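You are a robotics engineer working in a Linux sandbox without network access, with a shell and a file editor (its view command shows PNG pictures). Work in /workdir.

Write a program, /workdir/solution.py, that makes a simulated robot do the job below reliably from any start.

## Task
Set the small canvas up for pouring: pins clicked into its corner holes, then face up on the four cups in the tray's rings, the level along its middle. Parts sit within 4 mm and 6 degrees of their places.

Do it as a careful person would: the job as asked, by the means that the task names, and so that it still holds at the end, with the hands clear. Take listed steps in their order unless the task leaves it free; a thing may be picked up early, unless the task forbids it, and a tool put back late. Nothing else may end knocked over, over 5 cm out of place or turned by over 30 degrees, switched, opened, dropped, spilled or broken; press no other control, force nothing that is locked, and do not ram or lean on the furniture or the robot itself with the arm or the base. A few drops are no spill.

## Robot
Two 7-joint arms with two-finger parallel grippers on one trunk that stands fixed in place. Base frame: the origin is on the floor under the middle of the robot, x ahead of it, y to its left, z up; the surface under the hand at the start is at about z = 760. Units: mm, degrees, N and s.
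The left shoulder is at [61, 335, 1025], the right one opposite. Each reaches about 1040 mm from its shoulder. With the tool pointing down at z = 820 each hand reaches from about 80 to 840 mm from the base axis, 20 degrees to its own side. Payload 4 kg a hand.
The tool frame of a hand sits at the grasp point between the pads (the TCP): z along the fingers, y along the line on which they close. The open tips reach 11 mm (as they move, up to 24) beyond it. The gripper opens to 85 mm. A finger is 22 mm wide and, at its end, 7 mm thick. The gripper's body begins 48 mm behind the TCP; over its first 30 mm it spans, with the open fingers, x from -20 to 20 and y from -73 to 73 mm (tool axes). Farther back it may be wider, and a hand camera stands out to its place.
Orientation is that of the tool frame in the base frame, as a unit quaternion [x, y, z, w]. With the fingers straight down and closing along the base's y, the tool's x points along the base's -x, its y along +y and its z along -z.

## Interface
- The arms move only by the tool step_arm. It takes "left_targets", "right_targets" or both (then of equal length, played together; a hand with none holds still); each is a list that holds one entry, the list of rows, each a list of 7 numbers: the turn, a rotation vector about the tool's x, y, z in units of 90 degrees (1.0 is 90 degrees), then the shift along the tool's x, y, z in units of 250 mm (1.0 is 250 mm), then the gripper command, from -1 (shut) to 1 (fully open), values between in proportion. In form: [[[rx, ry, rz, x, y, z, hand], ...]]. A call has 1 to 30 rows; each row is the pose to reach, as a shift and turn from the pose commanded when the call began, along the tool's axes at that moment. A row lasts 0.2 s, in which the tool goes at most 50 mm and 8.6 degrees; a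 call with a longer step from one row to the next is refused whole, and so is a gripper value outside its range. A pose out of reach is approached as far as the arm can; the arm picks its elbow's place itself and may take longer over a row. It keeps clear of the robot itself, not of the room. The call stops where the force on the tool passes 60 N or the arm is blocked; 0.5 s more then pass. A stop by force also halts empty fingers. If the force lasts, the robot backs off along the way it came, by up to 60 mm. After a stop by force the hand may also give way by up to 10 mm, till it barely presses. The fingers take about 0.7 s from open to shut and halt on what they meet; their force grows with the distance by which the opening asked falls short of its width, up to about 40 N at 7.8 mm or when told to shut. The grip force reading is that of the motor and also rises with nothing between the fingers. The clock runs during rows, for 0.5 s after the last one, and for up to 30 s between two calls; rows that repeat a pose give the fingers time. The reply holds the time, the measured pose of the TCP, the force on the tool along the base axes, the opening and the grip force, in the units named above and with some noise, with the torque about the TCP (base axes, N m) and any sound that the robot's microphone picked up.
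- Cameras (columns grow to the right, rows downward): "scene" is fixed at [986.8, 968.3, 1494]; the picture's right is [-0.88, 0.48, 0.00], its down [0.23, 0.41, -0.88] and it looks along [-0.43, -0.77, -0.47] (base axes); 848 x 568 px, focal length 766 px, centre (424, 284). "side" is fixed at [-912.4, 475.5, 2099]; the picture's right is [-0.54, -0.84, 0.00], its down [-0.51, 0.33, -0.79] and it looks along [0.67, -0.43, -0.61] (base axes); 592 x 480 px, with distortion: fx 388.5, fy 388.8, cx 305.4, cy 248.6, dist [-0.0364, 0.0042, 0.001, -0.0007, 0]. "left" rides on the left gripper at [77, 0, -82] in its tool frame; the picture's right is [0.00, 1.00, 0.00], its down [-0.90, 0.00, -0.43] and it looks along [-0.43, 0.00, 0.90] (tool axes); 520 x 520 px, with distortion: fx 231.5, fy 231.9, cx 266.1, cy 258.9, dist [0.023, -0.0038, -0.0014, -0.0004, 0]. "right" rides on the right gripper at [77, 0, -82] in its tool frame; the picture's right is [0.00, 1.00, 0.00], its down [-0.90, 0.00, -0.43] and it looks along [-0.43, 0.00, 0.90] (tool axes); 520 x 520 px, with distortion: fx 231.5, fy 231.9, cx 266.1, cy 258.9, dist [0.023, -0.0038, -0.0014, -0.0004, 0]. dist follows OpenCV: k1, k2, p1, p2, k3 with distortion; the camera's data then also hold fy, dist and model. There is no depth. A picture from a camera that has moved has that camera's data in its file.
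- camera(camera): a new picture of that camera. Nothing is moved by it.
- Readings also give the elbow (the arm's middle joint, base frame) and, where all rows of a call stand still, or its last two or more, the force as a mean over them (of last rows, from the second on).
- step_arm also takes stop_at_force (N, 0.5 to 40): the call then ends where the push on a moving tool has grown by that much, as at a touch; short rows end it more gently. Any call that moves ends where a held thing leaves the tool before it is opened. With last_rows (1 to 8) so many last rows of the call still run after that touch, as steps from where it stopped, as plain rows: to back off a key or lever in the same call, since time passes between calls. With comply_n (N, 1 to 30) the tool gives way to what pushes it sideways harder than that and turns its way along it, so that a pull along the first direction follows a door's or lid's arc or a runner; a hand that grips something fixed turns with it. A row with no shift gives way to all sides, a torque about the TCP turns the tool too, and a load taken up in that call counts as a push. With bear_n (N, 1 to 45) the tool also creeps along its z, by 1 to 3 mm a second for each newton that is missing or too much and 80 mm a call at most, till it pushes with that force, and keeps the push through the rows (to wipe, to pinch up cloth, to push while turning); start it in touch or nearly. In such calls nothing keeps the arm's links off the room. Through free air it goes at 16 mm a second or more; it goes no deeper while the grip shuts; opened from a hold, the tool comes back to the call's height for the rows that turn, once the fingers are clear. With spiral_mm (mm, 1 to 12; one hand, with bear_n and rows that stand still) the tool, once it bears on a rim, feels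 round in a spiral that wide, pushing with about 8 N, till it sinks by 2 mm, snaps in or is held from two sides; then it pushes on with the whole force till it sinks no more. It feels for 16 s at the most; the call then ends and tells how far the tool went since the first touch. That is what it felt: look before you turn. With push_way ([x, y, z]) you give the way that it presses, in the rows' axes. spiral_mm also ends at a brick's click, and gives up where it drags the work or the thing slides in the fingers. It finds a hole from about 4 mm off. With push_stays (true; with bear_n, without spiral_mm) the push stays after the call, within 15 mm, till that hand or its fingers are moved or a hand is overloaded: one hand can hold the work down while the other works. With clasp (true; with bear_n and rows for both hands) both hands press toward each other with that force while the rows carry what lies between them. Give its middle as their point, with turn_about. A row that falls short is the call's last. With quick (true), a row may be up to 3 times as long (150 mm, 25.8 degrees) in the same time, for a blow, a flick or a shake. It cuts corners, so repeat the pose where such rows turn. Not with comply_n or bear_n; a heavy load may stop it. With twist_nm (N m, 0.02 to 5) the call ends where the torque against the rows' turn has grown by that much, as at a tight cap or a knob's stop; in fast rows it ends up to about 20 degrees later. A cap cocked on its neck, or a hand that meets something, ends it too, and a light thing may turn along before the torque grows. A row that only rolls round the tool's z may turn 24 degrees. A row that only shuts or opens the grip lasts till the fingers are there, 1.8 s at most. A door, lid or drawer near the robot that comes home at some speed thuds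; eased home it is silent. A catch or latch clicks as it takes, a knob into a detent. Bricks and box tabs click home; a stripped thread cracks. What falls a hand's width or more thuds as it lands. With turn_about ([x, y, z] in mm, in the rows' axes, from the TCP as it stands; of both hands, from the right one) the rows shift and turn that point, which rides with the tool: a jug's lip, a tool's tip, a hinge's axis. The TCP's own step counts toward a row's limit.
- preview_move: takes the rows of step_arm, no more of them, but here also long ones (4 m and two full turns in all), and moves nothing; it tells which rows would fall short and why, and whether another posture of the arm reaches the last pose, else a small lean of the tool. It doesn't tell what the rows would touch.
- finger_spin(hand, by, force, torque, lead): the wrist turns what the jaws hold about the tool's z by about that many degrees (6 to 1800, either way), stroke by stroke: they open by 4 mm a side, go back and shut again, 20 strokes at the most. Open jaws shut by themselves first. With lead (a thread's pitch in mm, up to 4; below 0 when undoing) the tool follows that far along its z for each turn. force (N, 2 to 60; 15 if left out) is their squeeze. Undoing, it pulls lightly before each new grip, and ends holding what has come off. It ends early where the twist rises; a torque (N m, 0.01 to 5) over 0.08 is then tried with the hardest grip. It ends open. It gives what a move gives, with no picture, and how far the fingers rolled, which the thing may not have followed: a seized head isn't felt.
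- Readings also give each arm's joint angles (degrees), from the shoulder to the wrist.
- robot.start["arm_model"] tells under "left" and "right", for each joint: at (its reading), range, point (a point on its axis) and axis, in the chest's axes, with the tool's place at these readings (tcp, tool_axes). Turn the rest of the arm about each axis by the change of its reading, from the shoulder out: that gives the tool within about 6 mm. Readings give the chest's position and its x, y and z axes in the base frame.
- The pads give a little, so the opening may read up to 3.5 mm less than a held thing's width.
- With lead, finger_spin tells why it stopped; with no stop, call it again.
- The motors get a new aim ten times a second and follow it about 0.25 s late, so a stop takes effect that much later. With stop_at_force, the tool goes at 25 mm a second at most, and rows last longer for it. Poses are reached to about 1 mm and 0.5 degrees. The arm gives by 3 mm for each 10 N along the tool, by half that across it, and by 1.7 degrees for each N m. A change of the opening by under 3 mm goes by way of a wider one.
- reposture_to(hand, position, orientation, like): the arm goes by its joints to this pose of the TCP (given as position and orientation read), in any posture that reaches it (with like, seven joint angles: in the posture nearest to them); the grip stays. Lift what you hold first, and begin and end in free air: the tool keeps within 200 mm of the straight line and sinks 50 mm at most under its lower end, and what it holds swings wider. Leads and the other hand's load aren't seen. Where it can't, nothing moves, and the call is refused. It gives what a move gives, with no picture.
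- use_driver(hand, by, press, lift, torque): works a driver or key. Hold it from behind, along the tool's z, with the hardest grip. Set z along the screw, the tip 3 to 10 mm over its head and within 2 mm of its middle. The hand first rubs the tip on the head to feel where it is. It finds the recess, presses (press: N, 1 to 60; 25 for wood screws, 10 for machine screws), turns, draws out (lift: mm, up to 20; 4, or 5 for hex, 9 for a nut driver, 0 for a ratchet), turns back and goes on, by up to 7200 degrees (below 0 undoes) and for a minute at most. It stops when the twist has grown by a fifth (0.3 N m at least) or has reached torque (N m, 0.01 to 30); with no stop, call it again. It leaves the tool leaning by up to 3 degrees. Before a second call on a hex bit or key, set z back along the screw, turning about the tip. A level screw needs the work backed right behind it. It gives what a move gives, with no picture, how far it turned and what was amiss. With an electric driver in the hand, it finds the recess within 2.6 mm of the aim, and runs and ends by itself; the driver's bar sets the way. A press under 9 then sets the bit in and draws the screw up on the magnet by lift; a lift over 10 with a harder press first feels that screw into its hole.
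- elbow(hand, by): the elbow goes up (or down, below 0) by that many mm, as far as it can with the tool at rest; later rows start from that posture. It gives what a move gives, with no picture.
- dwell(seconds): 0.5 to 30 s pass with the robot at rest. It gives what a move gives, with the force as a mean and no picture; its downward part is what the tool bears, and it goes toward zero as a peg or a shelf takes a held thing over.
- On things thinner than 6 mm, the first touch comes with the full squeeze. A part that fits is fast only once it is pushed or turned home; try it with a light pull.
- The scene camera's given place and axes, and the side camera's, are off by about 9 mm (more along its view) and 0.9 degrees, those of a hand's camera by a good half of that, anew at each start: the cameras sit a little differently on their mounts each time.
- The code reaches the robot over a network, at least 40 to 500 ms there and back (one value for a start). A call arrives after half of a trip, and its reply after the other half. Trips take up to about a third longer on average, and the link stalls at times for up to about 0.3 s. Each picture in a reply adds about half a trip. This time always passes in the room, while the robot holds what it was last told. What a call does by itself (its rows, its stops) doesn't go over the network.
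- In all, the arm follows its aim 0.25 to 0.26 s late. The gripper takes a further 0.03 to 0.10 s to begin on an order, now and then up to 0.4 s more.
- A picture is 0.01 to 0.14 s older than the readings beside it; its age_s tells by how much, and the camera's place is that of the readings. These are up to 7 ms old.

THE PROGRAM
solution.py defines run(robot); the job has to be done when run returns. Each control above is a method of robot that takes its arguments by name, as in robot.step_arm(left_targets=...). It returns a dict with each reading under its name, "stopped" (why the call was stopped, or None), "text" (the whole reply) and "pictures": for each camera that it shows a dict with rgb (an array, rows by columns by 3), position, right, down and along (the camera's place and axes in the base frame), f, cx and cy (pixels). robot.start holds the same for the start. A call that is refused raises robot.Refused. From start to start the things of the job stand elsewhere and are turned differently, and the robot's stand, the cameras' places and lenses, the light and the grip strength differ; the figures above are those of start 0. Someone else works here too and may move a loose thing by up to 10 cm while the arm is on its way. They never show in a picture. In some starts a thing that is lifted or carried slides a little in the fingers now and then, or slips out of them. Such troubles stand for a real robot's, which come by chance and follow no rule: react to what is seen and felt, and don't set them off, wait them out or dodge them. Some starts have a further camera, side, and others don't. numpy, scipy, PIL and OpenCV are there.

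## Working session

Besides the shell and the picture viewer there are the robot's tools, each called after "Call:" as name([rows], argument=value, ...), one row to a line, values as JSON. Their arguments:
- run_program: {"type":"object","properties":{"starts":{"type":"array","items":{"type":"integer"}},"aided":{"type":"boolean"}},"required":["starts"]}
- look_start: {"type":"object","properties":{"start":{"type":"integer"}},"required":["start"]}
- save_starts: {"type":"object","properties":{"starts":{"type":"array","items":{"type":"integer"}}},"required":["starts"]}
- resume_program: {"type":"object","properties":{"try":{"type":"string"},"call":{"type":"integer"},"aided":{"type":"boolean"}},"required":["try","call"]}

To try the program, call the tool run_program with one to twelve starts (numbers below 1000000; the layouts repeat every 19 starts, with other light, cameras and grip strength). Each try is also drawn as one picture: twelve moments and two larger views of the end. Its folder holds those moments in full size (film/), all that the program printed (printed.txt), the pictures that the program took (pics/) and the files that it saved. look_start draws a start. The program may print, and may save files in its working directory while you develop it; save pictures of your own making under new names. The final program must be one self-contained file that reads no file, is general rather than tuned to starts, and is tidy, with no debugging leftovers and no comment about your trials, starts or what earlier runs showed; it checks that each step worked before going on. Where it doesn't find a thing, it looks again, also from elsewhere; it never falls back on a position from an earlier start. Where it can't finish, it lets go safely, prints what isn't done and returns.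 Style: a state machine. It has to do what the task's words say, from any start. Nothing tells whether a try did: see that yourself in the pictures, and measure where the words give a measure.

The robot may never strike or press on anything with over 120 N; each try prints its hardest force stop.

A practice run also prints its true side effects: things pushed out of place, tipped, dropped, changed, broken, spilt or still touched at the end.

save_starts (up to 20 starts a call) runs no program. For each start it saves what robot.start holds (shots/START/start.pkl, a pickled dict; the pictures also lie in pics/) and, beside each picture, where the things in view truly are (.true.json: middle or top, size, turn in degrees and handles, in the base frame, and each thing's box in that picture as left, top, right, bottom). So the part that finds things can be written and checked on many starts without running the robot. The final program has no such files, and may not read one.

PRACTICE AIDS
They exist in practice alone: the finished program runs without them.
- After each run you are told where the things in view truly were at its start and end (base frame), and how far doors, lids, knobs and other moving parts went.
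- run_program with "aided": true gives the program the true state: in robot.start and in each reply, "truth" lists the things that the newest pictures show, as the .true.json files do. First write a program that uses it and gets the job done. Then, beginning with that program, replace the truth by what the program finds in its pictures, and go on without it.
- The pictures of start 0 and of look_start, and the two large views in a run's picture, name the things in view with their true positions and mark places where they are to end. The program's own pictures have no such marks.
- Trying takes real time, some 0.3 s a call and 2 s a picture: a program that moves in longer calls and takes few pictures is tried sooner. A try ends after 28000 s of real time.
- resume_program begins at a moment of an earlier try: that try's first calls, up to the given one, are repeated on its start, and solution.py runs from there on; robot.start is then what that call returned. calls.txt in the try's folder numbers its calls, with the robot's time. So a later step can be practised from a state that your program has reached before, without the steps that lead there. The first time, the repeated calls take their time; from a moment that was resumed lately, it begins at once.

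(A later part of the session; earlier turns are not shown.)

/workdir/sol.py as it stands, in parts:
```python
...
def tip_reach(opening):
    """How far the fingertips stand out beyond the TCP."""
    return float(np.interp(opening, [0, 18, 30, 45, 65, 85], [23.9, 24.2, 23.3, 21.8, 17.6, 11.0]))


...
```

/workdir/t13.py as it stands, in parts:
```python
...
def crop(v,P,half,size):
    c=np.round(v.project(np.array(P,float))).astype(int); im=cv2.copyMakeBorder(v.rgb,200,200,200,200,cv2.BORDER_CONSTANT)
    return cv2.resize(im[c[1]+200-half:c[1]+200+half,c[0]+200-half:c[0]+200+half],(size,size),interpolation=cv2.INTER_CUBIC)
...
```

View /tmp/m457.png

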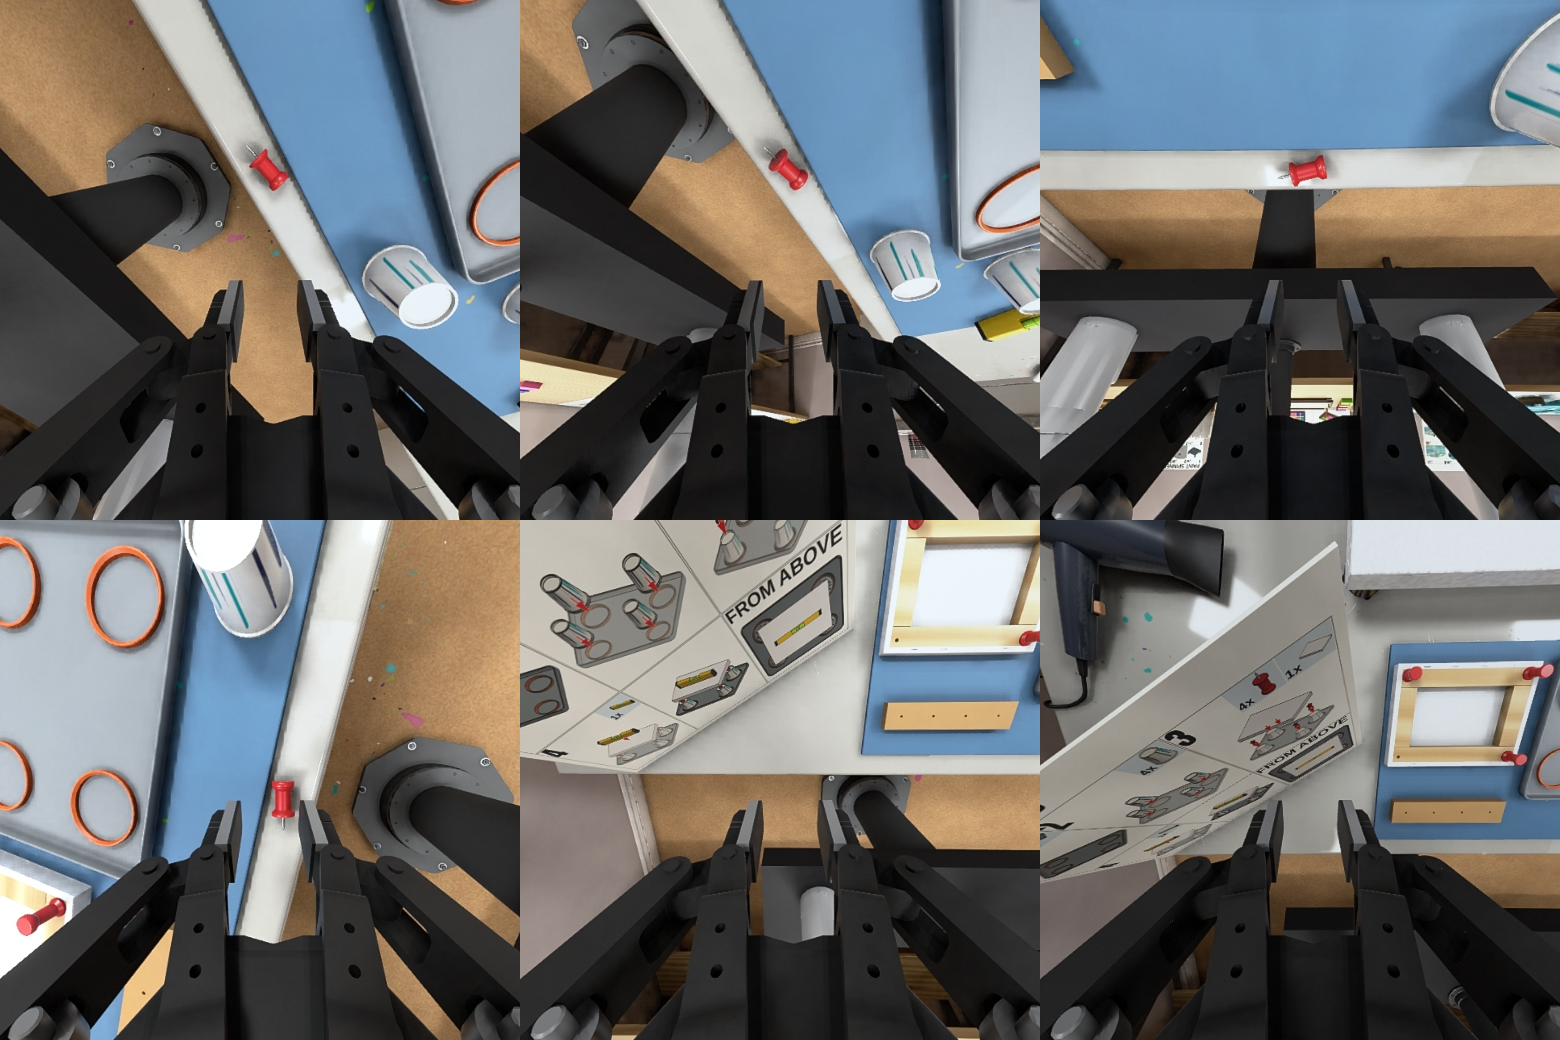

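```bash
cd /workdir; python -c "
from PIL import Image, ImageDraw
d='runs/061_start457/pics/'
n=['000_left','017_left','067_left','069_left','073_left','090_left','114_left','120_left','127_left','146_left','157_left','165_left']
im=Image.new('RGB',(1600,1200))
for i,k in enumerate(n):
    t=Image.open(d+k+'.png').resize((400,400)); ImageDraw.Draw(t).text((5,5),k,fill='yellow')
    im.paste(t,((i%4)*400,(i//4)*400))
im.save('/tmp/m457b.png')
"; cat src/i_scene.py; cat src/g_pin.py; grep -n "TABLE_Z\|BOARD_Z *=" src/*.py
```

```text
# ---------------------------------------------------------------- what is known of the table

def sits(thing, place, distance=3.0, angle=3.0):
    """Whether a thing that looks the same both ways round is at a place."""
    return (thing is not None and np.linalg.norm(thing.p - place.p) < distance
            and abs(wrap(thing.yaw - place.yaw, 180)) < angle
            and angle_between(thing.R[:, 2], place.R[:, 2]) < angle + 1)


class Scene:
    """Where the things were last seen. The canvas's z points out of its back."""

    def __init__(self):
        self.tray = self.board = self.cork = self.canvas = self.level = None
        self.pins, self.cups = [], []       # the loose pins, and all cups
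        self.filled = set()                 # corners of the canvas in which a pin stands
        self.hovering = []                  # the room taken by a hand that waits with the canvas

    @property
    def bench(self):
        """The middle of the board's top, with x pointing away from the robot."""
        return self.board @ Pose(BOARD[2] * UP, rot_z(-90))

    def surroundings(self):
        """The zones off the board in which the table's other things stand."""
        card = self.bench @ Pose([3, 439, 0], rot_z(27))
        zones = [(self.bench, 215, 600, -600, 520, 850), (self.bench, 235, 600, -600, 520, 895),
                 (self.bench, 110, 240, -640, -510, 875),
                 (card, 0, 220, 0, 450, 825), (card, 40, 220, 0, 450, 895), (card, 85, 220, 0, 450, 1010)]
        return [Block(frame.out([(x0 + x1) / 2, (y0 + y1) / 2, 0]), frame.yaw, [(x1 - x0) / 2, (y1 - y0) / 2], top)
                for frame, x0, x1, y0, y1, top in zones]

    def hole(self, corner):
        return self.canvas.out(CORNERS[corner] + CANVAS[2] * UP)

    def ring(self, corner):
        return self.tray.out(CORNERS[corner] + (FLOOR_Z - BOARD_Z - TRAY[2]) * UP)

    def cup_in(self, corner):
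        """The cup that stands properly in that ring, if any."""
        place = self.ring(corner) + CUP_HALF * UP
        return next((cup for cup in self.cups
                     if np.linalg.norm(cup.p - place) < 3 and angle_between(cup.R[:, 2], UP) < 3.5), None)

    def loose_cups(self):
        placed = [self.cup_in(corner) for corner in range(4)]
        return [cup for cup in self.cups if cup not in placed]

    def cups_stand(self):
        return all(self.cup_in(corner) for corner in range(4))

    def hidden_rings(self):
        """The rings over which the canvas lies."""
        return [corner for corner in range(4) if self.canvas is not None
                and within(*np.abs(self.canvas.into(self.ring(corner))[:2]), CANVAS, CUP_TOP)]

    def canvas_rests_on_cups(self):
        return self.cups_stand() and sits(self.canvas, self.canvas_place(), 15, 8)

    def canvas_place(self):
        """Where the canvas belongs: face up, its pins on the cups."""
        return Pose([*self.tray.p[:2], SEAT_Z + 2 * PIN_HALF + CANVAS[2]], hand_down(self.tray.yaw))

    def level_place(self):
        """Along the canvas's middle, which ought to be the tray's too; what is between them is split."""
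        middle = (self.canvas.p + self.tray.p)[:2] / 2
        return Pose([*middle, self.canvas.p[2] + CANVAS[2] + LEVEL[2]], rot_z(self.canvas.yaw))

    def blocks(self, *without):
        """Everything that a hand must keep clear of."""
        if self.board is None:
            return [Block([600, 0], 0, [500, 900], 900)]

        def wanted(things):
            return [thing for thing in things if thing is not None and not any(thing is other for other in without)]

        def box(thing, half, **more):
            return Block(thing.p, thing.yaw, np.abs(rot_z(-thing.yaw) @ thing.R)[:2] @ half,
                         thing.p[2] + np.abs(thing.R[2]) @ half, **more)

        tray = self.tray
        blocks = [box(self.board, BOARD), box(tray, TRAY, wall=7), Block(tray.p, tray.yaw, TRAY[:2], FLOOR_Z)]
        blocks += [Block(self.ring(corner), 0, [0, 0], RING_Z + 3.5, RING_RADIUS + 2, 4) for corner in range(4)]
        blocks += [box(thing, half) for thing, half in ((self.cork, CORK), (self.level, LEVEL)) if wanted([thing])]
        blocks += [pin_block(pin) for pin in wanted(self.pins)]
        unseen = [Pose(self.ring(corner) + CUP_HALF * UP) for corner in self.hidden_rings() if not self.cup_in(corner)]
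        for cup in wanted(self.cups) + unseen:
            tilt = np.hypot(*cup.R[:2, 2])
            blocks += [Block(cup.out([0, 0, z]), 0, [0, 0], cup.out([0, 0, z + 9])[2] + radius * tilt, radius)
                       for z, radius in ((-17, 30), (0, 27), (17, 24))]
        for canvas in wanted([self.canvas]):
            blocks.append(box(canvas, CANVAS, wall=BAR if face_down(canvas) else None))
            blocks += [Block(self.hole(corner), 0, [0, 0], self.hole(corner)[2] + 2 * PIN_HALF, PIN_RADIUS)
                       for corner in self.filled if face_down(canvas)]
        return blocks + self.hovering + self.surroundings()

    def support(self, point):
        """The height of table, board or tray under a point."""
        if within(*np.abs(self.tray.into(point)[:2]), TRAY):
            return FLOOR_Z
        return BOARD_Z if within(*np.abs(self.board.into(point)[:2]), BOARD) else TABLE_Z

    def room_round(self, places, *without):
        """How far it is from each place to the nearest thing that stands up, seen from above."""
        return np.min([block.across(places) for block in self.blocks(*without) if block.frame.p[2] > FLOOR_Z + 1], 0)

    def free_places(self, near, room, least):
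        """Places on board or tray that have that much room round them, or the least that will do; near ones first."""
        places = self.bench.out(grid(np.arange(-120, 121, 20), np.arange(-340, 341, 20), [0]))
        places[:, 2] = [self.support(place) for place in places]
        free = self.room_round(places)
        if self.canvas is not None:
            free[within(*np.abs(self.canvas.into(places))[:, :2].T, CANVAS)] = -1
        order = np.argsort(0.03 * np.linalg.norm(places - near, axis=1) - np.minimum(free, room))
        return [places[i] for i in order if free[i] >= least]

    def is_work_area(self, places, margin=12):
        """Whether places lie on or near the board, away from the table's other things."""
        own = self.bench.into(places)
        return np.all([own[..., 0] > margin - 272, np.abs(own[..., 1]) < 652 - margin]
                      + [block.across(places) > margin for block in self.surroundings()], 0)

    def is_over_canvas(self, places):
        own = np.abs(self.canvas.into(places))
        return within(own[..., 0], own[..., 1], CANVAS + 5)

    def may_hold_canvas(self, places):
        return self.is_work_area(places, 40)

    def may_hold_loose_pin(self, places):
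        """Red things count as loose pins only in the work area, and not at the canvas's holes."""
        return np.all([self.is_work_area(places)] + [np.linalg.norm((places - self.hole(corner))[..., :2], axis=-1) > 26
                                                     for corner in self.filled], 0)
# ---------------------------------------------------------------- pins

# A pin's head is three convex pieces, each given as (place along the axis, radius) in mm.
# A pin's x runs from the knob to the needle, and its frame sits in the middle of the head.
PIN_PIECES = [np.array(piece) for piece in (
    [(-13.1, 7.5), (-11.9, 8.2), (-9.7, 8.2), (-5.8, 5.7)],
    [(-6.8, 5.7), (8.8, 5.9)],
    [(7.9, 5.9), (11.2, 8.7), (12.8, 8.8)])]
PIN_HALF, PIN_TIP, PIN_RADIUS = 13.0, 25.0, 8.65
FAN = heading(np.arange(0, 360, 10.0))[:, :2]


def miss_round(origins, rays, centre, axis, pieces):
    """By how many mm each line of sight passes a solid of revolution (below 0: it goes through)."""
    offset = origins - centre
    cos = rays @ axis
    along = unit(axis - cos[:, None] * rays)
    u, v = (offset * along).sum(1), (offset * np.cross(rays, along)).sum(1)
    sin = np.sqrt(np.maximum(1 - cos ** 2, 0))[:, None]
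    reach = u[:, None] * FAN[:, 0] + v[:, None] * FAN[:, 1]
    lengthwise, crosswise = sin * FAN[:, 0], np.hypot(cos[:, None] * FAN[:, 0], FAN[:, 1])
    return np.min([(reach - np.max([s * lengthwise + r * crosswise for s, r in piece], 0)).max(1)
                   for piece in pieces], 0)


def pin_pose(centre, axis):
    """A pin's frame, with its y level."""
    axis = unit(axis)
    return Pose(centre, rot_z(azimuth(axis)) @ rot_y(-np.degrees(np.arcsin(axis[2]))))


class PinOutlines:
    """The outlines of red things round a place, gathered from several pictures."""

    def __init__(self, views, centre, radius=24.0):
        self.views, parts = [], [np.zeros((0, 7))]
        for view in views:
            eye = view.eye
            pixel_size = np.linalg.norm(centre - eye.p) / view.focal[0]
            rays = view.rays(view.red_outline)
            rays = rays[np.linalg.norm(np.cross(rays, centre - eye.p), axis=1) < radius]
            if len(rays) > 12:
                self.views.append(view)
                parts.append(np.c_[0 * rays + eye.p, rays, np.full(len(rays), pixel_size)])
        self.origins, self.rays, self.pixel_sizes = np.split(np.vstack(parts), [3, 6], 1)

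    def misses(self, pose):
        return miss_round(self.origins, self.rays, pose.p, pose.R[:, 0], PIN_PIECES) / self.pixel_sizes[:, 0]

    def fit(self, guess, slack, scales=(2.0, 0.5)):
        """The best pose near the guess, and how much of a pin's outline and colour is there (0 to about 1)."""
        if not self.views:
            return guess, 0.0
        spread, x = np.array(slack, float), np.zeros(6)
        for scale in scales:
            x = robust_solve(lambda x: self.misses(guess.nudged(x * spread)), x, scale, 6)
        pose = guess.nudged(x * spread)
        body = pose.out(grid([-10, -5, 0, 5, 10], [0], [0]))
        red = np.median([sample(view.red_bodies, view.project(body)).mean() for view in self.views])
        matched = np.exp(-(self.misses(pose) / 0.6) ** 2) @ self.pixel_sizes[:, 0]
        whole = sum(52 + 30 * np.linalg.norm(np.cross(unit(pose.p - view.eye.p), pose.R[:, 0])) for view in self.views)
        return pose, float(matched / whole * min(1.0, red / 0.8))


def held_pin_shape(eye):
    """A pin between the fingers. Seen from behind, its knob is red and its flange lies in shadow;
    seen from the side, only its two ends are lit."""
    def rim(place, radius):
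        return circle(place * UP, radius, 40) @ rot_y(90).T

    if eye[0] > -0.7 * np.linalg.norm(eye):
        ends = [rim(-12.9, 7.8), rim(12.6, 8.8)]
        return [("red", np.hstack([end[:, (end[0] @ (eye * [0, 1, 1]) * (end[0, :, 0] - eye[0]) * end[0, :, 0] > 0)]
                                   for end in ends]))]
    flange = rim(12.0, 8.8)
    at_knob = flange[0] + (eye - flange[0]) * 22.5 / (12.0 - eye[0])
    return [("red", rim(-11.3, 8.2)), ("dark", flange[:, np.hypot(*at_knob[:, 1:].T) > 9.0])]


def needle_evidence(pose, view):
    """How much a thin line stands out where the needle would be."""
    across = unit(np.cross(pose.R[:, 0], pose.p - view.eye.p))
    needle = pose.out(grid(np.arange(16.0, 23.5), [0], [0]))
    values = sample(view.planes[1], view.project(needle[:, None] + np.arange(-3.5, 3.6, 0.5)[:, None] * across))
    left, middle, right = values[:, :-8], values[:, 4:-4], values[:, 8:]
    ridge = np.abs(middle - (left + right) / 2) - np.abs(left - right) / 2
    return float(np.maximum(ridge.max(1), 0).mean())


def fit_pin(views, centre):
    """The pose of a loose pin round a place, however it lies, and its merit."""
    outlines = PinOutlines(views, centre)
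    axes = [*heading(np.arange(0, 180, 45.0)), UP]
    rough, _ = best_of(outlines.fit(pin_pose(centre, axis), [6, 6, 6, 0, 20, 30], [2.0]) for axis in axes)
    fits = [outlines.fit(pin_pose(rough.p, way * rough.R[:, 0]), [3, 3, 3, 0, 10, 10], (1.0, 0.5)) for way in (1, -1)]
    pose, merit = max(fits, key=lambda pair: pair[1] + 0.004 * sum(
        needle_evidence(pair[0], view) / len(outlines.views) for view in outlines.views))
    for support in (TABLE_Z, BOARD_Z, FLOOR_Z):
        if abs(pose.p[2] - PIN_RADIUS - support) < 2 and abs(pose.R[2, 0]) < 0.08:
            flat = pin_pose([*pose.p[:2], support + PIN_RADIUS], heading(pose.yaw) + 0.015 * UP)
            pose = outlines.fit(flat, [2, 2, 0, 0, 0, 5], [0.5])[0]
    return pin_pose(pose.p, pose.R[:, 0]), merit


def find_pins(views, may_lie, **area):
    """The pins that lie low over the table, at the places that `may_lie` allows."""
    chart = Chart(views, BOARD_Z + 7, **area)
    red, pins = chart.colour("red") * may_lie(chart.places), []
    for _ in range(9):
        spots = chart.peaks(cv2.GaussianBlur(red, (0, 0), 2.0), 0.4)
        if len(spots) == 0:
            break
        pin, merit = fit_pin(views, spots[0])
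        red[np.linalg.norm(chart.places - spots[0], axis=-1) < 12] = 0
        if merit > 0.4 and pin.p[2] < BOARD_Z + 45 and all(pin.gap(other)[0] > 12 for other in pins):
            pins.append(pin)
            red[pin_block(pin).distance(chart.places) < 4] = 0
    return pins


def pin_in_hole(views, hole):
    """The pose of the pin that stands in that hole, however deep; None if there is none."""
    start = pin_pose(hole + (PIN_HALF + 2) * UP, -UP)
    pin, merit = PinOutlines(views, start.p).fit(start, [5, 1.5, 1.5, 0, 6, 6], (2.0, 1.0, 0.5))
    foot = pin.p + (hole[2] - pin.p[2]) / pin.R[2, 0] * pin.R[:, 0]
    return pin if merit > 0.35 and np.linalg.norm(foot - hole) < 4 else None


def pin_block(pin):
    axis = pin.R[:, 0]
    return Block(pin.p, pin.yaw, [8 * np.hypot(*axis[:2]), 0], pin.p[2] + PIN_RADIUS + 9 * abs(axis[2]), PIN_RADIUS + 1)
src/c_room.py:3:TABLE_Z, BOARD_Z = 760.0, 768.0
src/c_room.py:59:    least = np.minimum(points[..., 2] - TABLE_Z, 40.0)
src/f_things.py:143:        if may_lie(pose.p) and pose.p[2] > TABLE_Z + 5:
src/f_things.py:195:            if share > least and cup.p[2] > TABLE_Z + 19 and is_new(cup.p) and len(cups) < count:
src/g_pin.py:98:    for support in (TABLE_Z, BOARD_Z, FLOOR_Z):
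src/i_scene.py:101:        return BOARD_Z if within(*np.abs(self.board.into(point)[:2]), BOARD) else TABLE_Z
```

View /tmp/m457b.png

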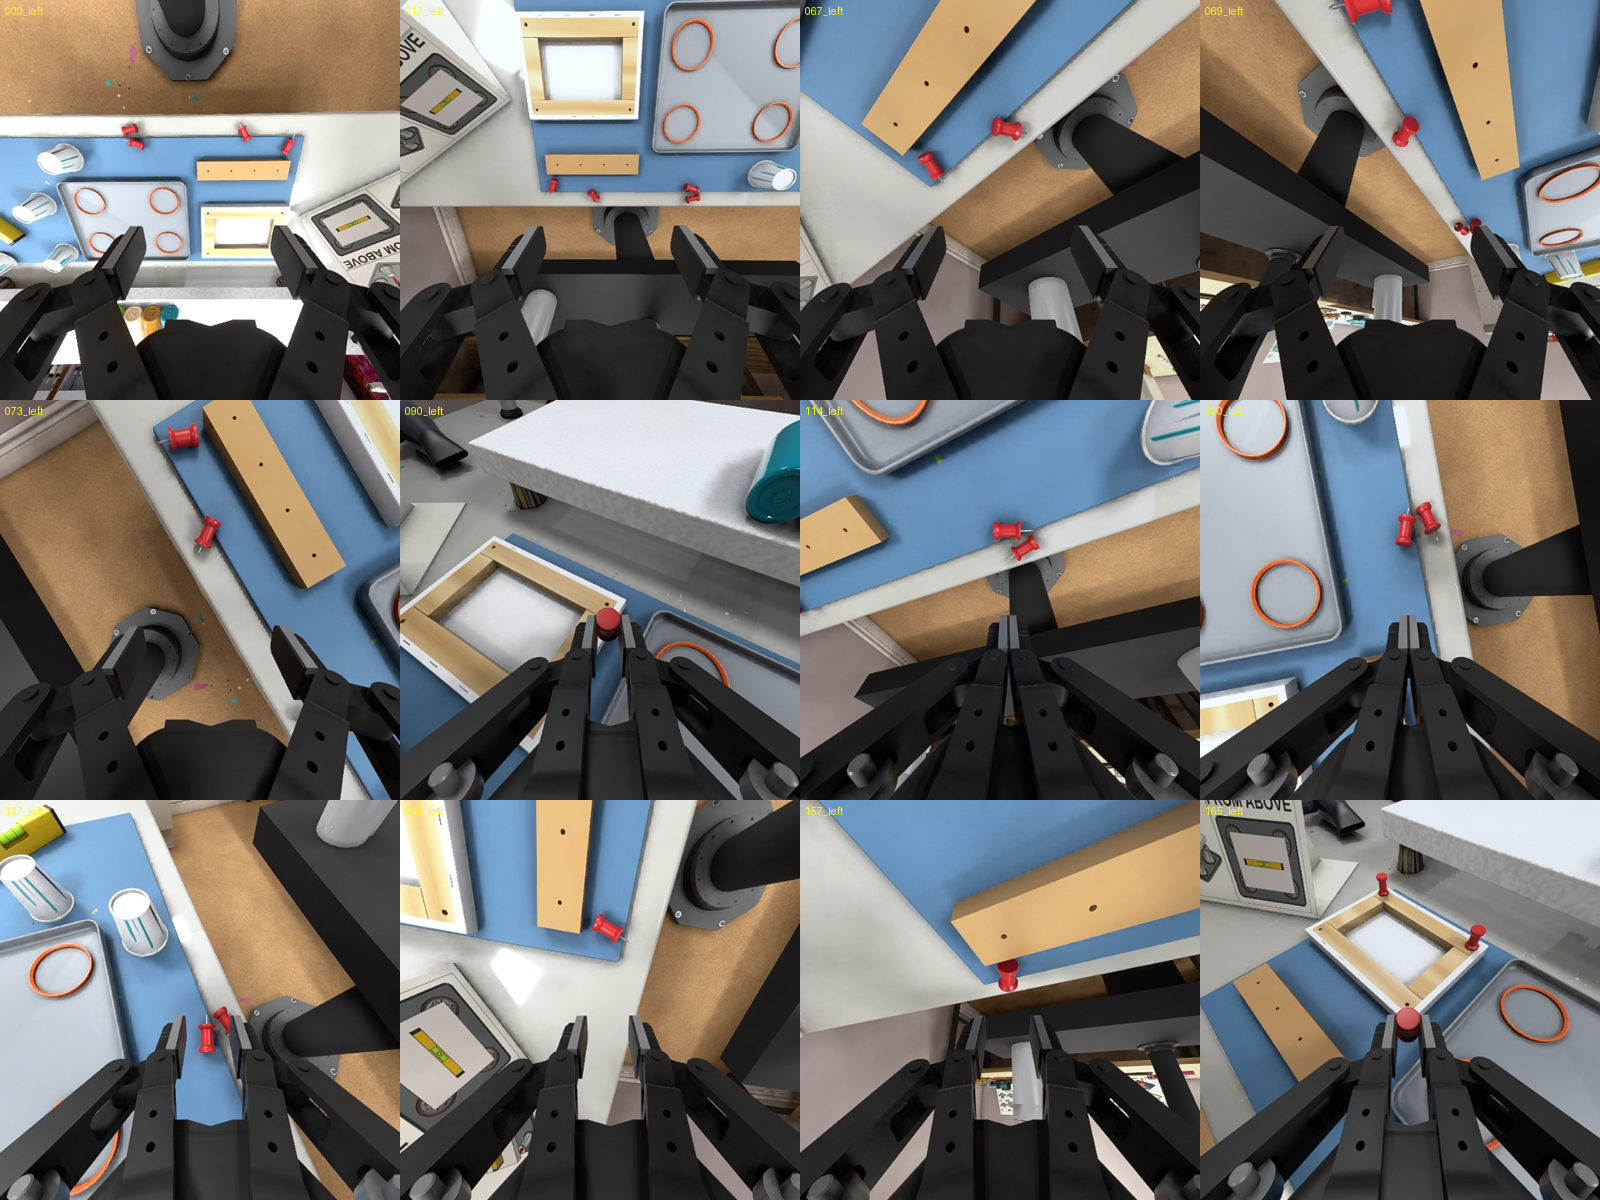

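```bash
cd /workdir; cmp solution.py solution_v12.py && cmp solution.py runs/061_start457/solution.py && cat > solution.py <<'EOF'
def run(robot):
    s = robot.start
    for k in ("left_position", "left_orientation", "left_gripper_width", "left_grasp_force", "left_ft_force", "stopped"):
        print(k, s.get(k))
    r = robot.camera(camera="left")
    for t in r.get("truth", []):
        if "pin" in str(t):
            print(t)
    robot.camera(camera="scene")
EOF
echo ok
```

```text
ok
```

Call:
resume_program(try="061_start457", call=157, aided=true)

```text
start 457: the program ran to its end; ended at 315 s after 2 calls; force stops 0; side effects: push pin is still touched; picture: runs/062_start457/film.png
truly, at the start (base frame, mm): drip tray middle [620.0, -100.0, 776.0], turned -90.0 degrees; riser cup middle [567.0, -297.0, 793.0], turned 16.0 degrees; riser cup middle [460.0, -202.0, 793.0], turned 4.0 degrees; riser cup middle [711.0, -291.0, 793.0], turned 96.0 degrees; riser cup middle [740.0, -469.0, 792.0], turned 103.0 degrees; small canvas middle [645.0, 173.0, 777.0], turned -90.0 degrees; pocket level middle [599.0, -424.0, 783.0], turned 34.0 degrees; giant push pin middle [429.0, -59.0, 777.0], turned 161.0 degrees; giant push pin middle [404.0, -59.0, 769.0], turned -167.0 degrees; giant push pin middle [410.0, 157.0, 771.0], turned -75.0 degrees; giant push pin middle [434.0, 249.0, 777.0], turned -112.0 degrees; cork block middle [485.0, 160.0, 776.0], turned -90.0 degrees; blue work board middle [585.0, -100.0, 764.0], turned -90.0 degrees; paint cup middle [760.0, -675.0, 816.0], turned -70.0 degrees
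truly, at the end (base frame, mm): drip tray middle [620.0, -100.0, 776.0], turned -90.0 degrees; riser cup middle [567.0, -297.0, 793.0], turned 16.0 degrees; riser cup middle [460.0, -202.0, 793.0], turned 4.0 degrees; riser cup middle [711.0, -291.0, 793.0], turned 96.0 degrees; riser cup middle [740.0, -469.0, 792.0], turned 103.0 degrees; small canvas middle [645.0, 172.0, 777.0], turned -90.0 degrees; pocket level middle [599.0, -424.0, 783.0], turned 34.0 degrees; giant push pin middle [705.0, 257.0, 793.0], turned 156.0 degrees; giant push pin middle [404.0, -59.0, 769.0], turned -163.0 degrees; giant push pin middle [704.0, 86.0, 793.0], turned -89.0 degrees; giant push pin middle [584.0, 86.0, 793.0], turned 12.0 degrees; blue work board middle [585.0, -100.0, 764.0], turned -90.0 degrees; cork block middle [485.0, 160.0, 776.0], turned -90.0 degrees
truly, parts that move: dryer switch slides from 0 (shut) to 16 (open) mm: -0 at the start, -0 to -0 on the way, -0 at the end
left_position [398.2, -59.1, 791.2]
left_orientation [0.752, -0.628, 0.199, 0.016]
left_gripper_width 17.2
left_grasp_force 28.6
left_ft_force [-0.1, -0.8, 0.5]
stopped None
{'name': 'giant push pin', 'centre': [705.0, 257.0, 793.0], 'size': [18.0, 18.0, 38.0], 'yaw': 156.0, 'tilt': 0, 'foot_top_z': [774.0, 812.0]}
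{'name': 'giant push pin', 'centre': [404.0, -59.0, 769.0], 'size': [18.0, 18.0, 38.0], 'yaw': -163.0, 'tilt': 91, 'foot_top_z': [758.0, 780.0]}
{'name': 'giant push pin', 'centre': [704.0, 86.0, 793.0], 'size': [18.0, 18.0, 38.0], 'yaw': -89.0, 'tilt': 0, 'foot_top_z': [774.0, 812.0]}
{'name': 'giant push pin', 'centre': [584.0, 86.0, 793.0], 'size': [18.0, 18.0, 38.0], 'yaw': 12.0, 'tilt': 1, 'foot_top_z': [774.0, 812.0]}
```

```bash
cd /workdir; cp solution_v12.py solution.py; cmp solution.py runs/061_start457/solution.py && echo restored; ls runs | tail -2; ls runs/062*/pics
```

```text
restored
061_start473
062_start457
192_left.json
192_left.png
193_scene.json
193_scene.png
```

View /workdir/runs/061_start470/film.png

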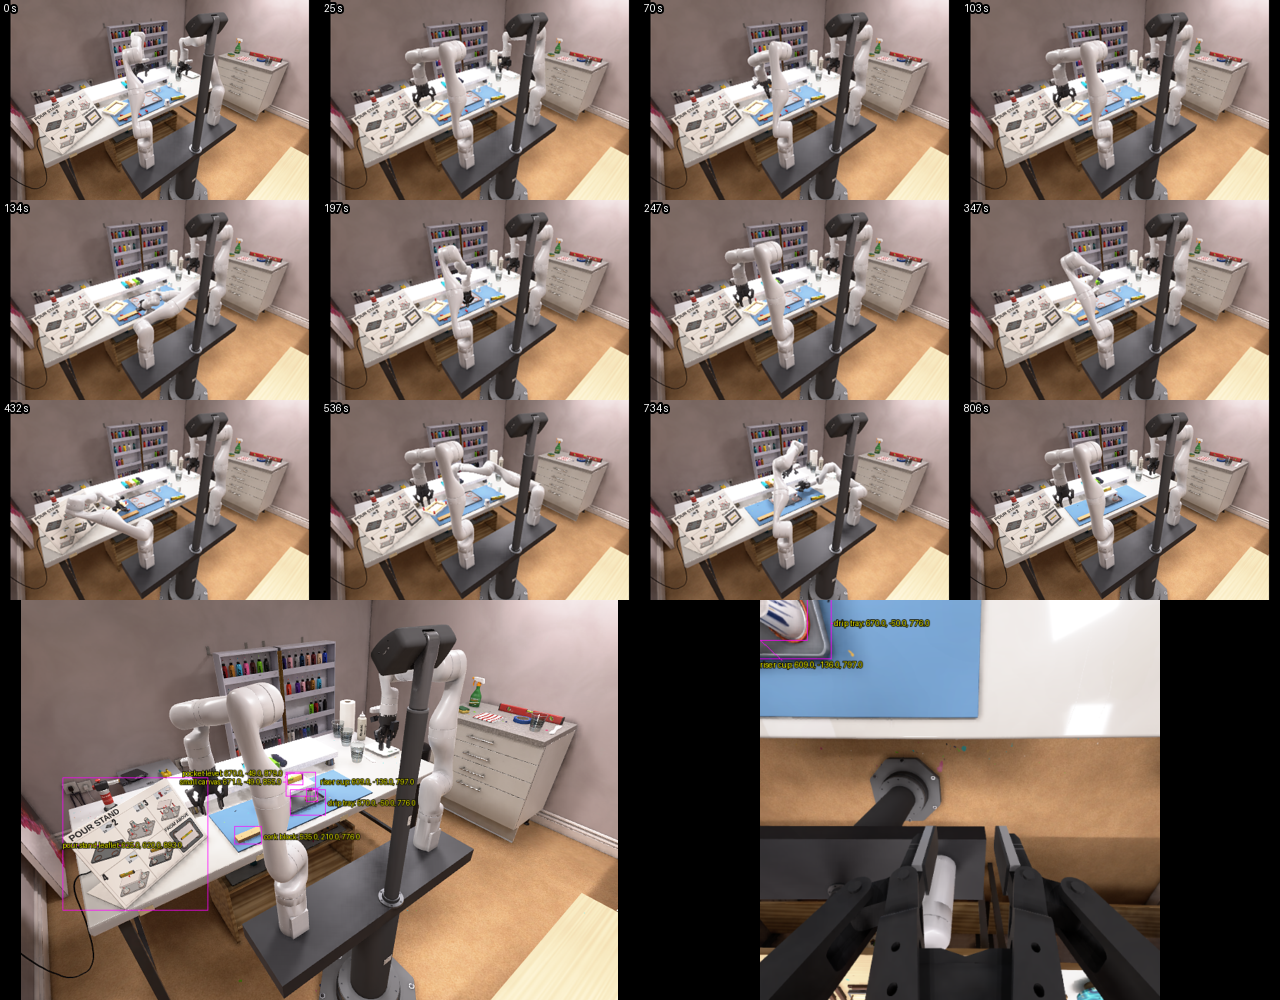

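View /workdir/runs/061_start471/film.png

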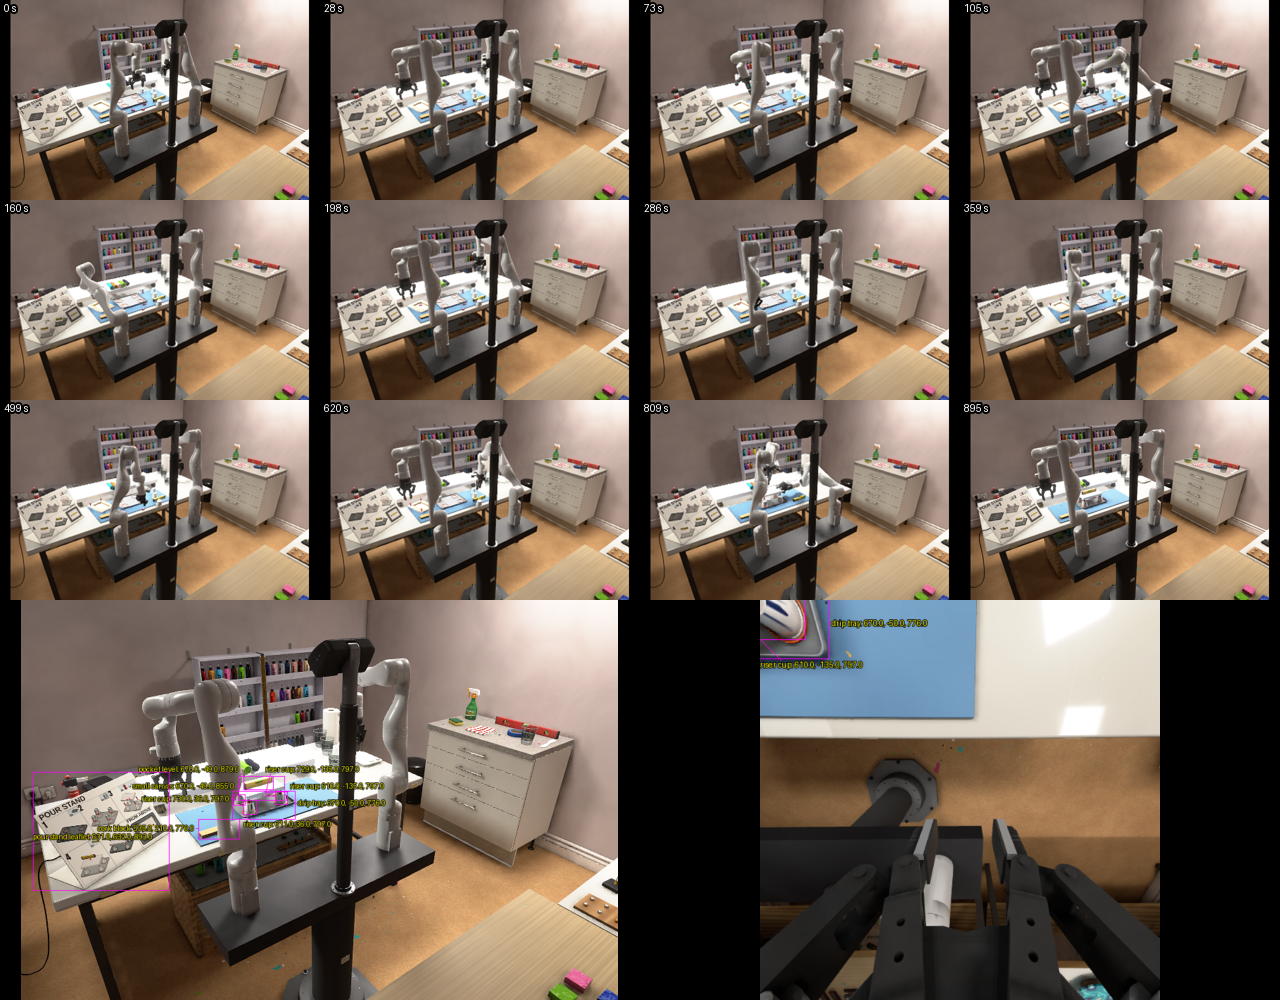

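```bash
cd /workdir; python -c "
from PIL import Image
im=Image.open('runs/062_start457/pics/192_left.png')
o=Image.new('RGB',(1300,780)); o.paste(im,(0,0)); o.paste(im.crop((190,250,346,406)).resize((780,780),Image.BICUBIC),(520,0)); o.save('/tmp/g.png')
from scipy.spatial.transform import Rotation as R
import numpy as np
M=R.from_quat([0.752,-0.628,0.199,0.016]).as_matrix(); print(M.round(2)); print(M.T@(np.array([404,-59,769])-[398.2,-59.1,791.2]))
import solution as s; print(s.tip_reach(17.3))
"; sed -n 420,500p src/k_job.py
```

```text
[[ 0.13 -0.95  0.28]
 [-0.94 -0.21 -0.27]
 [ 0.32 -0.23 -0.92]]
[-6.42165932 -0.52174755 22.02226308]
24.188333333333333
        view = arm.look()
        self.look_at_load(arm, [view], held_pin_shape, [0.5, 1.5, 2, 0, 4, 6], 0.6)
        scene.canvas, share = fit(corner_shape(corner), scene.canvas, [view], [1, 1, 0, 0, 0, 0.1], (4, 2))
        require(share > 0.35, "the canvas has moved")
        home = Pose(scene.hole(corner) + PIN_HALF * UP, upright) @ arm.hold.inv()
        arm.move(home.raised(32), Arm.CARRY, rest=0)
        needle = PIN_TIP - PIN_HALF
        arm.move(home.raised(needle + 4), Arm.SLOW)
        arm.settle(home.raised(needle + 2.5), 0.5)
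        snaps = self.rig.snaps
        try:
            if arm.lower(home.raised(-4), 7) - 4 > needle - 3.5:
                arm.bear_down(9, 3, spiral_mm=4)
            entered = arm.pose.p[2] - home.p[2] < needle - 3.5
            if entered and self.rig.snaps == snaps:
                arm.lower(home.raised(-20), 14)
        except Setback:
            self.release(arm, 30)       # a needle that is in its hole would lift the canvas along
            raise
        finally:
            if self.rig.snaps > snaps:
                self.clicked.add(corner)
        require(entered, "the needle doesn't find its hole")
        scene.filled.add(corner)
        self.release(arm, 30)
        return State.CHOOSE

    def press_pin(self):
        """Press a pin ever harder until it clicks; if it never does, it has to be seen to be home already."""
        scene, arm = self.scene, self.left
        corner = min(scene.filled - self.clicked)
        pin = pin_in_hole(self.look_at_canvas(), scene.hole(corner))
        require(pin, "the pin isn't in its hole")
        presses = pin_presses(pin.out([-PIN_HALF, 0, 0]) + 4 * UP)
        press = first(clear_grips(arm, presses, scene.blocks(), -2), "the pin's knob is out of reach").tool
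        arm.opening, snaps = 0.0, self.rig.snaps
        arm.travel(press.raised(15), scene.blocks(), then=[press])
        arm.settle(press.raised(5), 1.0)
        require(arm.lower(press.raised(-20), 3) > 1.5, "the fingertips miss the pin's knob")
        for force in (18, 25, 32, 38):
            if self.rig.snaps > snaps or arm.bear_down(force, 6):
                break
        if self.rig.snaps > snaps:
            self.clicked.add(corner)
        arm.move(arm.pose.raised(30), Arm.CREEP)    # a canvas that juts over the board tips up; let it down gently
        arm.rise(30)
        if corner not in self.clicked:
            pin = pin_in_hole(self.look_at_canvas(), scene.hole(corner))
            require(pin and pin.p[2] - PIN_HALF - scene.hole(corner)[2] < 1.5, "the pin doesn't click home")
            self.clicked.add(corner)
        return State.CHOOSE

    # ------------------------------------------------------------ cups

    def refit_tray(self, views):
        """Measure the tray anew. Tells whether it is seen about where it was."""
        tray, share = refit(tray_shape, self.scene.tray, views, [3, 3, 0, 0, 0, 1.5], 0.5)
        found = share > 0.3 and tray.gap(self.scene.tray)[0] < 6
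        if found:
            self.scene.tray = tray
        return found

    def free_ring(self):
        """The farthest ring that lacks its cup and isn't covered by another."""
        scene = self.scene
        free = [corner for corner in range(4)
                if all(np.linalg.norm((cup.p - scene.ring(corner))[:2]) > 2 * CUP_RIM + 8 for cup in scene.cups)]
        return max(free, key=lambda corner: np.linalg.norm(scene.ring(corner) - self.right.kin.shoulder), default=None)

    def search_cups(self, views):
        """The cups that aren't in a hand; if some are missing, the tray is looked at closely as well."""
        scene, count = self.scene, 4 - bool(self.holder("cup"))
        cups = find_cups(views, scene.is_work_area, count)
        if len(cups) + len(scene.hidden_rings()) < count:
            cups = find_cups(views + self.look_at_tray(300, 3), scene.is_work_area, count)
        return cups

    def pick_cup(self):
        scene = self.scene
        require(len(scene.cups) == 4, "a cup isn't in sight")
        seen = min(scene.loose_cups(), key=lambda cup: min(np.linalg.norm(cup.p - scene.ring(i)) for i in range(4)))
```

View /tmp/g.png

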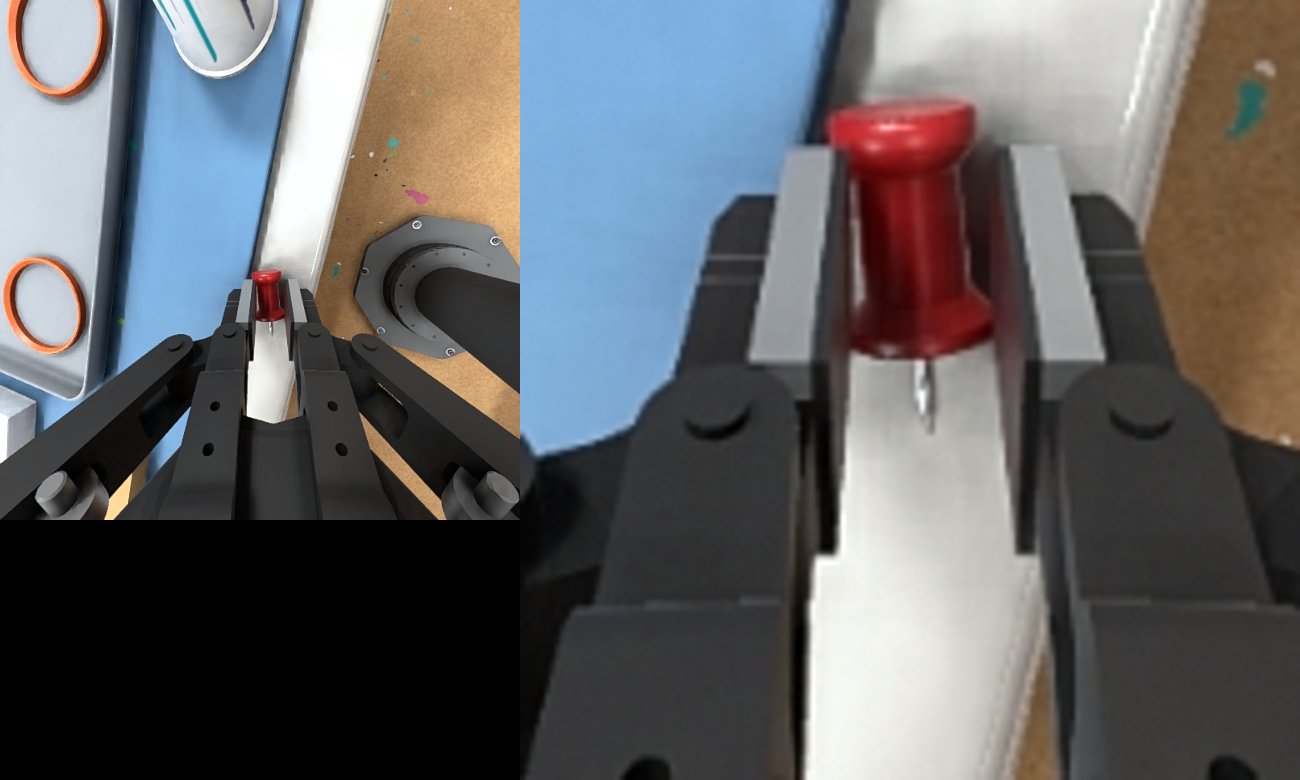

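```bash
cd /workdir; cat > probe_tpl.py <<'EOF'
SLIDE = @S@
def run(robot):
    def go(rows):
        r = robot.step_arm(left_targets=[[[0, 0, 0, x / 250, y / 250, z / 250, g / 42.5 - 1] for x, y, z, g in rows]])
        print(r["left_position"], r["left_gripper_width"], r["left_grasp_force"], r["stopped"], r.get("heard"))
    if SLIDE is not None:
        go([(0, 0, 0, 24)] * 3)
        go([(-0.94 * SLIDE, 0, -0.34 * SLIDE, 24)] * 3)
        go([(0, 0, 0, 0)] * 3)
    up = lambda h: (0.32 * h, -0.23 * h, -0.92 * h, 0)
    go([up(15), up(30), up(30)])
    go([up(25), up(50), up(75), up(75), up(50), up(25), up(0), up(0)])
    robot.camera(camera="left")
EOF
sed 's/@S@/None/' probe_tpl.py > solution.py
```

```text
(no output)
```

Call:
resume_program(try="061_start457", call=157, aided=true)

```text
start 457: the program ran to its end; ended at 318 s after 3 calls; force stops 0; side effects: push pin is still touched; picture: runs/063_start457/film.png
truly, at the start (base frame, mm): drip tray middle [620.0, -100.0, 776.0], turned -90.0 degrees; riser cup middle [567.0, -297.0, 793.0], turned 16.0 degrees; riser cup middle [460.0, -202.0, 793.0], turned 4.0 degrees; riser cup middle [711.0, -291.0, 793.0], turned 96.0 degrees; riser cup middle [740.0, -469.0, 792.0], turned 103.0 degrees; small canvas middle [645.0, 173.0, 777.0], turned -90.0 degrees; pocket level middle [599.0, -424.0, 783.0], turned 34.0 degrees; giant push pin middle [429.0, -59.0, 777.0], turned 161.0 degrees; giant push pin middle [404.0, -59.0, 769.0], turned -167.0 degrees; giant push pin middle [410.0, 157.0, 771.0], turned -75.0 degrees; giant push pin middle [434.0, 249.0, 777.0], turned -112.0 degrees; cork block middle [485.0, 160.0, 776.0], turned -90.0 degrees; blue work board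 middle [585.0, -100.0, 764.0], turned -90.0 degrees; paint cup middle [760.0, -675.0, 816.0], turned -70.0 degrees
truly, at the end (base frame, mm): drip tray middle [620.0, -100.0, 776.0], turned -90.0 degrees; riser cup middle [567.0, -297.0, 793.0], turned 16.0 degrees; riser cup middle [460.0, -202.0, 793.0], turned 4.0 degrees; riser cup middle [711.0, -291.0, 793.0], turned 96.0 degrees; riser cup middle [740.0, -469.0, 792.0], turned 103.0 degrees; small canvas middle [645.0, 172.0, 777.0], turned -90.0 degrees; pocket level middle [599.0, -424.0, 783.0], turned 34.0 degrees; giant push pin middle [705.0, 257.0, 793.0], turned 156.0 degrees; giant push pin middle [403.0, -59.0, 798.0], turned -163.0 degrees; giant push pin middle [704.0, 86.0, 793.0], turned -89.0 degrees; giant push pin middle [584.0, 86.0, 793.0], turned 12.0 degrees; blue work board middle [585.0, -100.0, 764.0], turned -90.0 degrees; cork block middle [485.0, 160.0, 776.0], turned -90.0 degrees
[398.7, -58.7, 821.7] 17.2 29.6 None None
[397.1, -58.7, 820.4] 17.2 28.6 None None
```

```bash
cd /workdir; sed 's/@S@/3.0/' probe_tpl.py > solution.py
```

```text
(no output)
```

Call:
resume_program(try="061_start457", call=157, aided=true)

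```text
start 457: the program ran to its end; ended at 323 s after 6 calls; force stops 0; side effects: push pin is still touched; picture: runs/064_start457/film.png
truly, at the start (base frame, mm): drip tray middle [620.0, -100.0, 776.0], turned -90.0 degrees; riser cup middle [567.0, -297.0, 793.0], turned 16.0 degrees; riser cup middle [460.0, -202.0, 793.0], turned 4.0 degrees; riser cup middle [711.0, -291.0, 793.0], turned 96.0 degrees; riser cup middle [740.0, -469.0, 792.0], turned 103.0 degrees; small canvas middle [645.0, 173.0, 777.0], turned -90.0 degrees; pocket level middle [599.0, -424.0, 783.0], turned 34.0 degrees; giant push pin middle [429.0, -59.0, 777.0], turned 161.0 degrees; giant push pin middle [404.0, -59.0, 769.0], turned -167.0 degrees; giant push pin middle [410.0, 157.0, 771.0], turned -75.0 degrees; giant push pin middle [434.0, 249.0, 777.0], turned -112.0 degrees; cork block middle [485.0, 160.0, 776.0], turned -90.0 degrees; blue work board middle [585.0, -100.0, 764.0], turned -90.0 degrees; paint cup middle [760.0, -675.0, 816.0], turned -70.0 degrees
truly, at the end (base frame, mm): drip tray middle [620.0, -100.0, 776.0], turned -90.0 degrees; riser cup middle [567.0, -297.0, 793.0], turned 16.0 degrees; riser cup middle [460.0, -202.0, 793.0], turned 4.0 degrees; riser cup middle [711.0, -291.0, 793.0], turned 96.0 degrees; riser cup middle [740.0, -469.0, 792.0], turned 103.0 degrees; small canvas middle [645.0, 172.0, 777.0], turned -90.0 degrees; pocket level middle [599.0, -424.0, 783.0], turned 34.0 degrees; giant push pin middle [705.0, 257.0, 793.0], turned 156.0 degrees; giant push pin middle [404.0, -59.0, 799.0], turned -162.0 degrees; giant push pin middle [704.0, 86.0, 793.0], turned -89.0 degrees; giant push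 pin middle [584.0, 86.0, 793.0], turned 12.0 degrees; blue work board middle [585.0, -100.0, 764.0], turned -90.0 degrees; cork block middle [485.0, 160.0, 776.0], turned -90.0 degrees
[398.2, -59.1, 791.2] 23.5 0.0 None None
[397.4, -55.7, 791.3] 23.5 0.1 None None
[397.4, -55.7, 791.2] 18.0 29.0 None None
[396.9, -55.6, 820.9] 18.0 28.8 None None
[396.6, -55.5, 820.9] 18.0 28.6 None None
```

```bash
cd /workdir; cp solution_v12.py solution.py
```

```text
(no output)
```

```bash
cd /workdir; rm -f probe_tpl.py; for d in runs/061_*; do cmp -s solution.py $d/solution.py && echo -n "same " ; echo "$d: $(sort $d/printed.txt | uniq | tr '\n' '|')"; done; python -m py_compile solution.py && echo compiles; grep -nE "open\(|truth|pickle|imwrite|\.save\(" solution.py; tail -8 solution.py
```

```text
same runs/061_start455: The canvas is set up for pouring.|
same runs/061_start456: The canvas is set up for pouring.|
same runs/061_start457: Not done: pins in the canvas, cups in the rings, canvas on the cups, level on the canvas|PICK_PIN: no loose pin is in sight|PICK_PIN: the pin has slipped out of the left hand|
same runs/061_start458: PLACE_CUP: the right arm stopped in row 7 (right hand): the held thing left the tool; the commanded pose is now the measured one|The canvas is set up for pouring.|
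same runs/061_start459: PICK_CUP: the cup has moved|The canvas is set up for pouring.|
same runs/061_start461: The canvas is set up for pouring.|
same runs/061_start463: The canvas is set up for pouring.|
same runs/061_start464: The canvas is set up for pouring.|
same runs/061_start469: PICK_PIN: something is in the way to the pin|PRESS_PIN: the pin isn't in its hole|The canvas is set up for pouring.|
same runs/061_start470: PICK_PIN: the pin has moved|The canvas is set up for pouring.|
same runs/061_start471: PRESS_PIN: the pin isn't in its hole|SEAT_PIN: the left arm stopped in row 12 (left hand): the held thing left the tool; the commanded pose is now the measured one|The canvas is set up for pouring.|
same runs/061_start473: The canvas is set up for pouring.|
compiles
        self.release(arm, 40, 50)
        return State.CHECK


def run(robot):
    job = Job(robot)
    while job.state is not State.DONE:
        job.advance()
```

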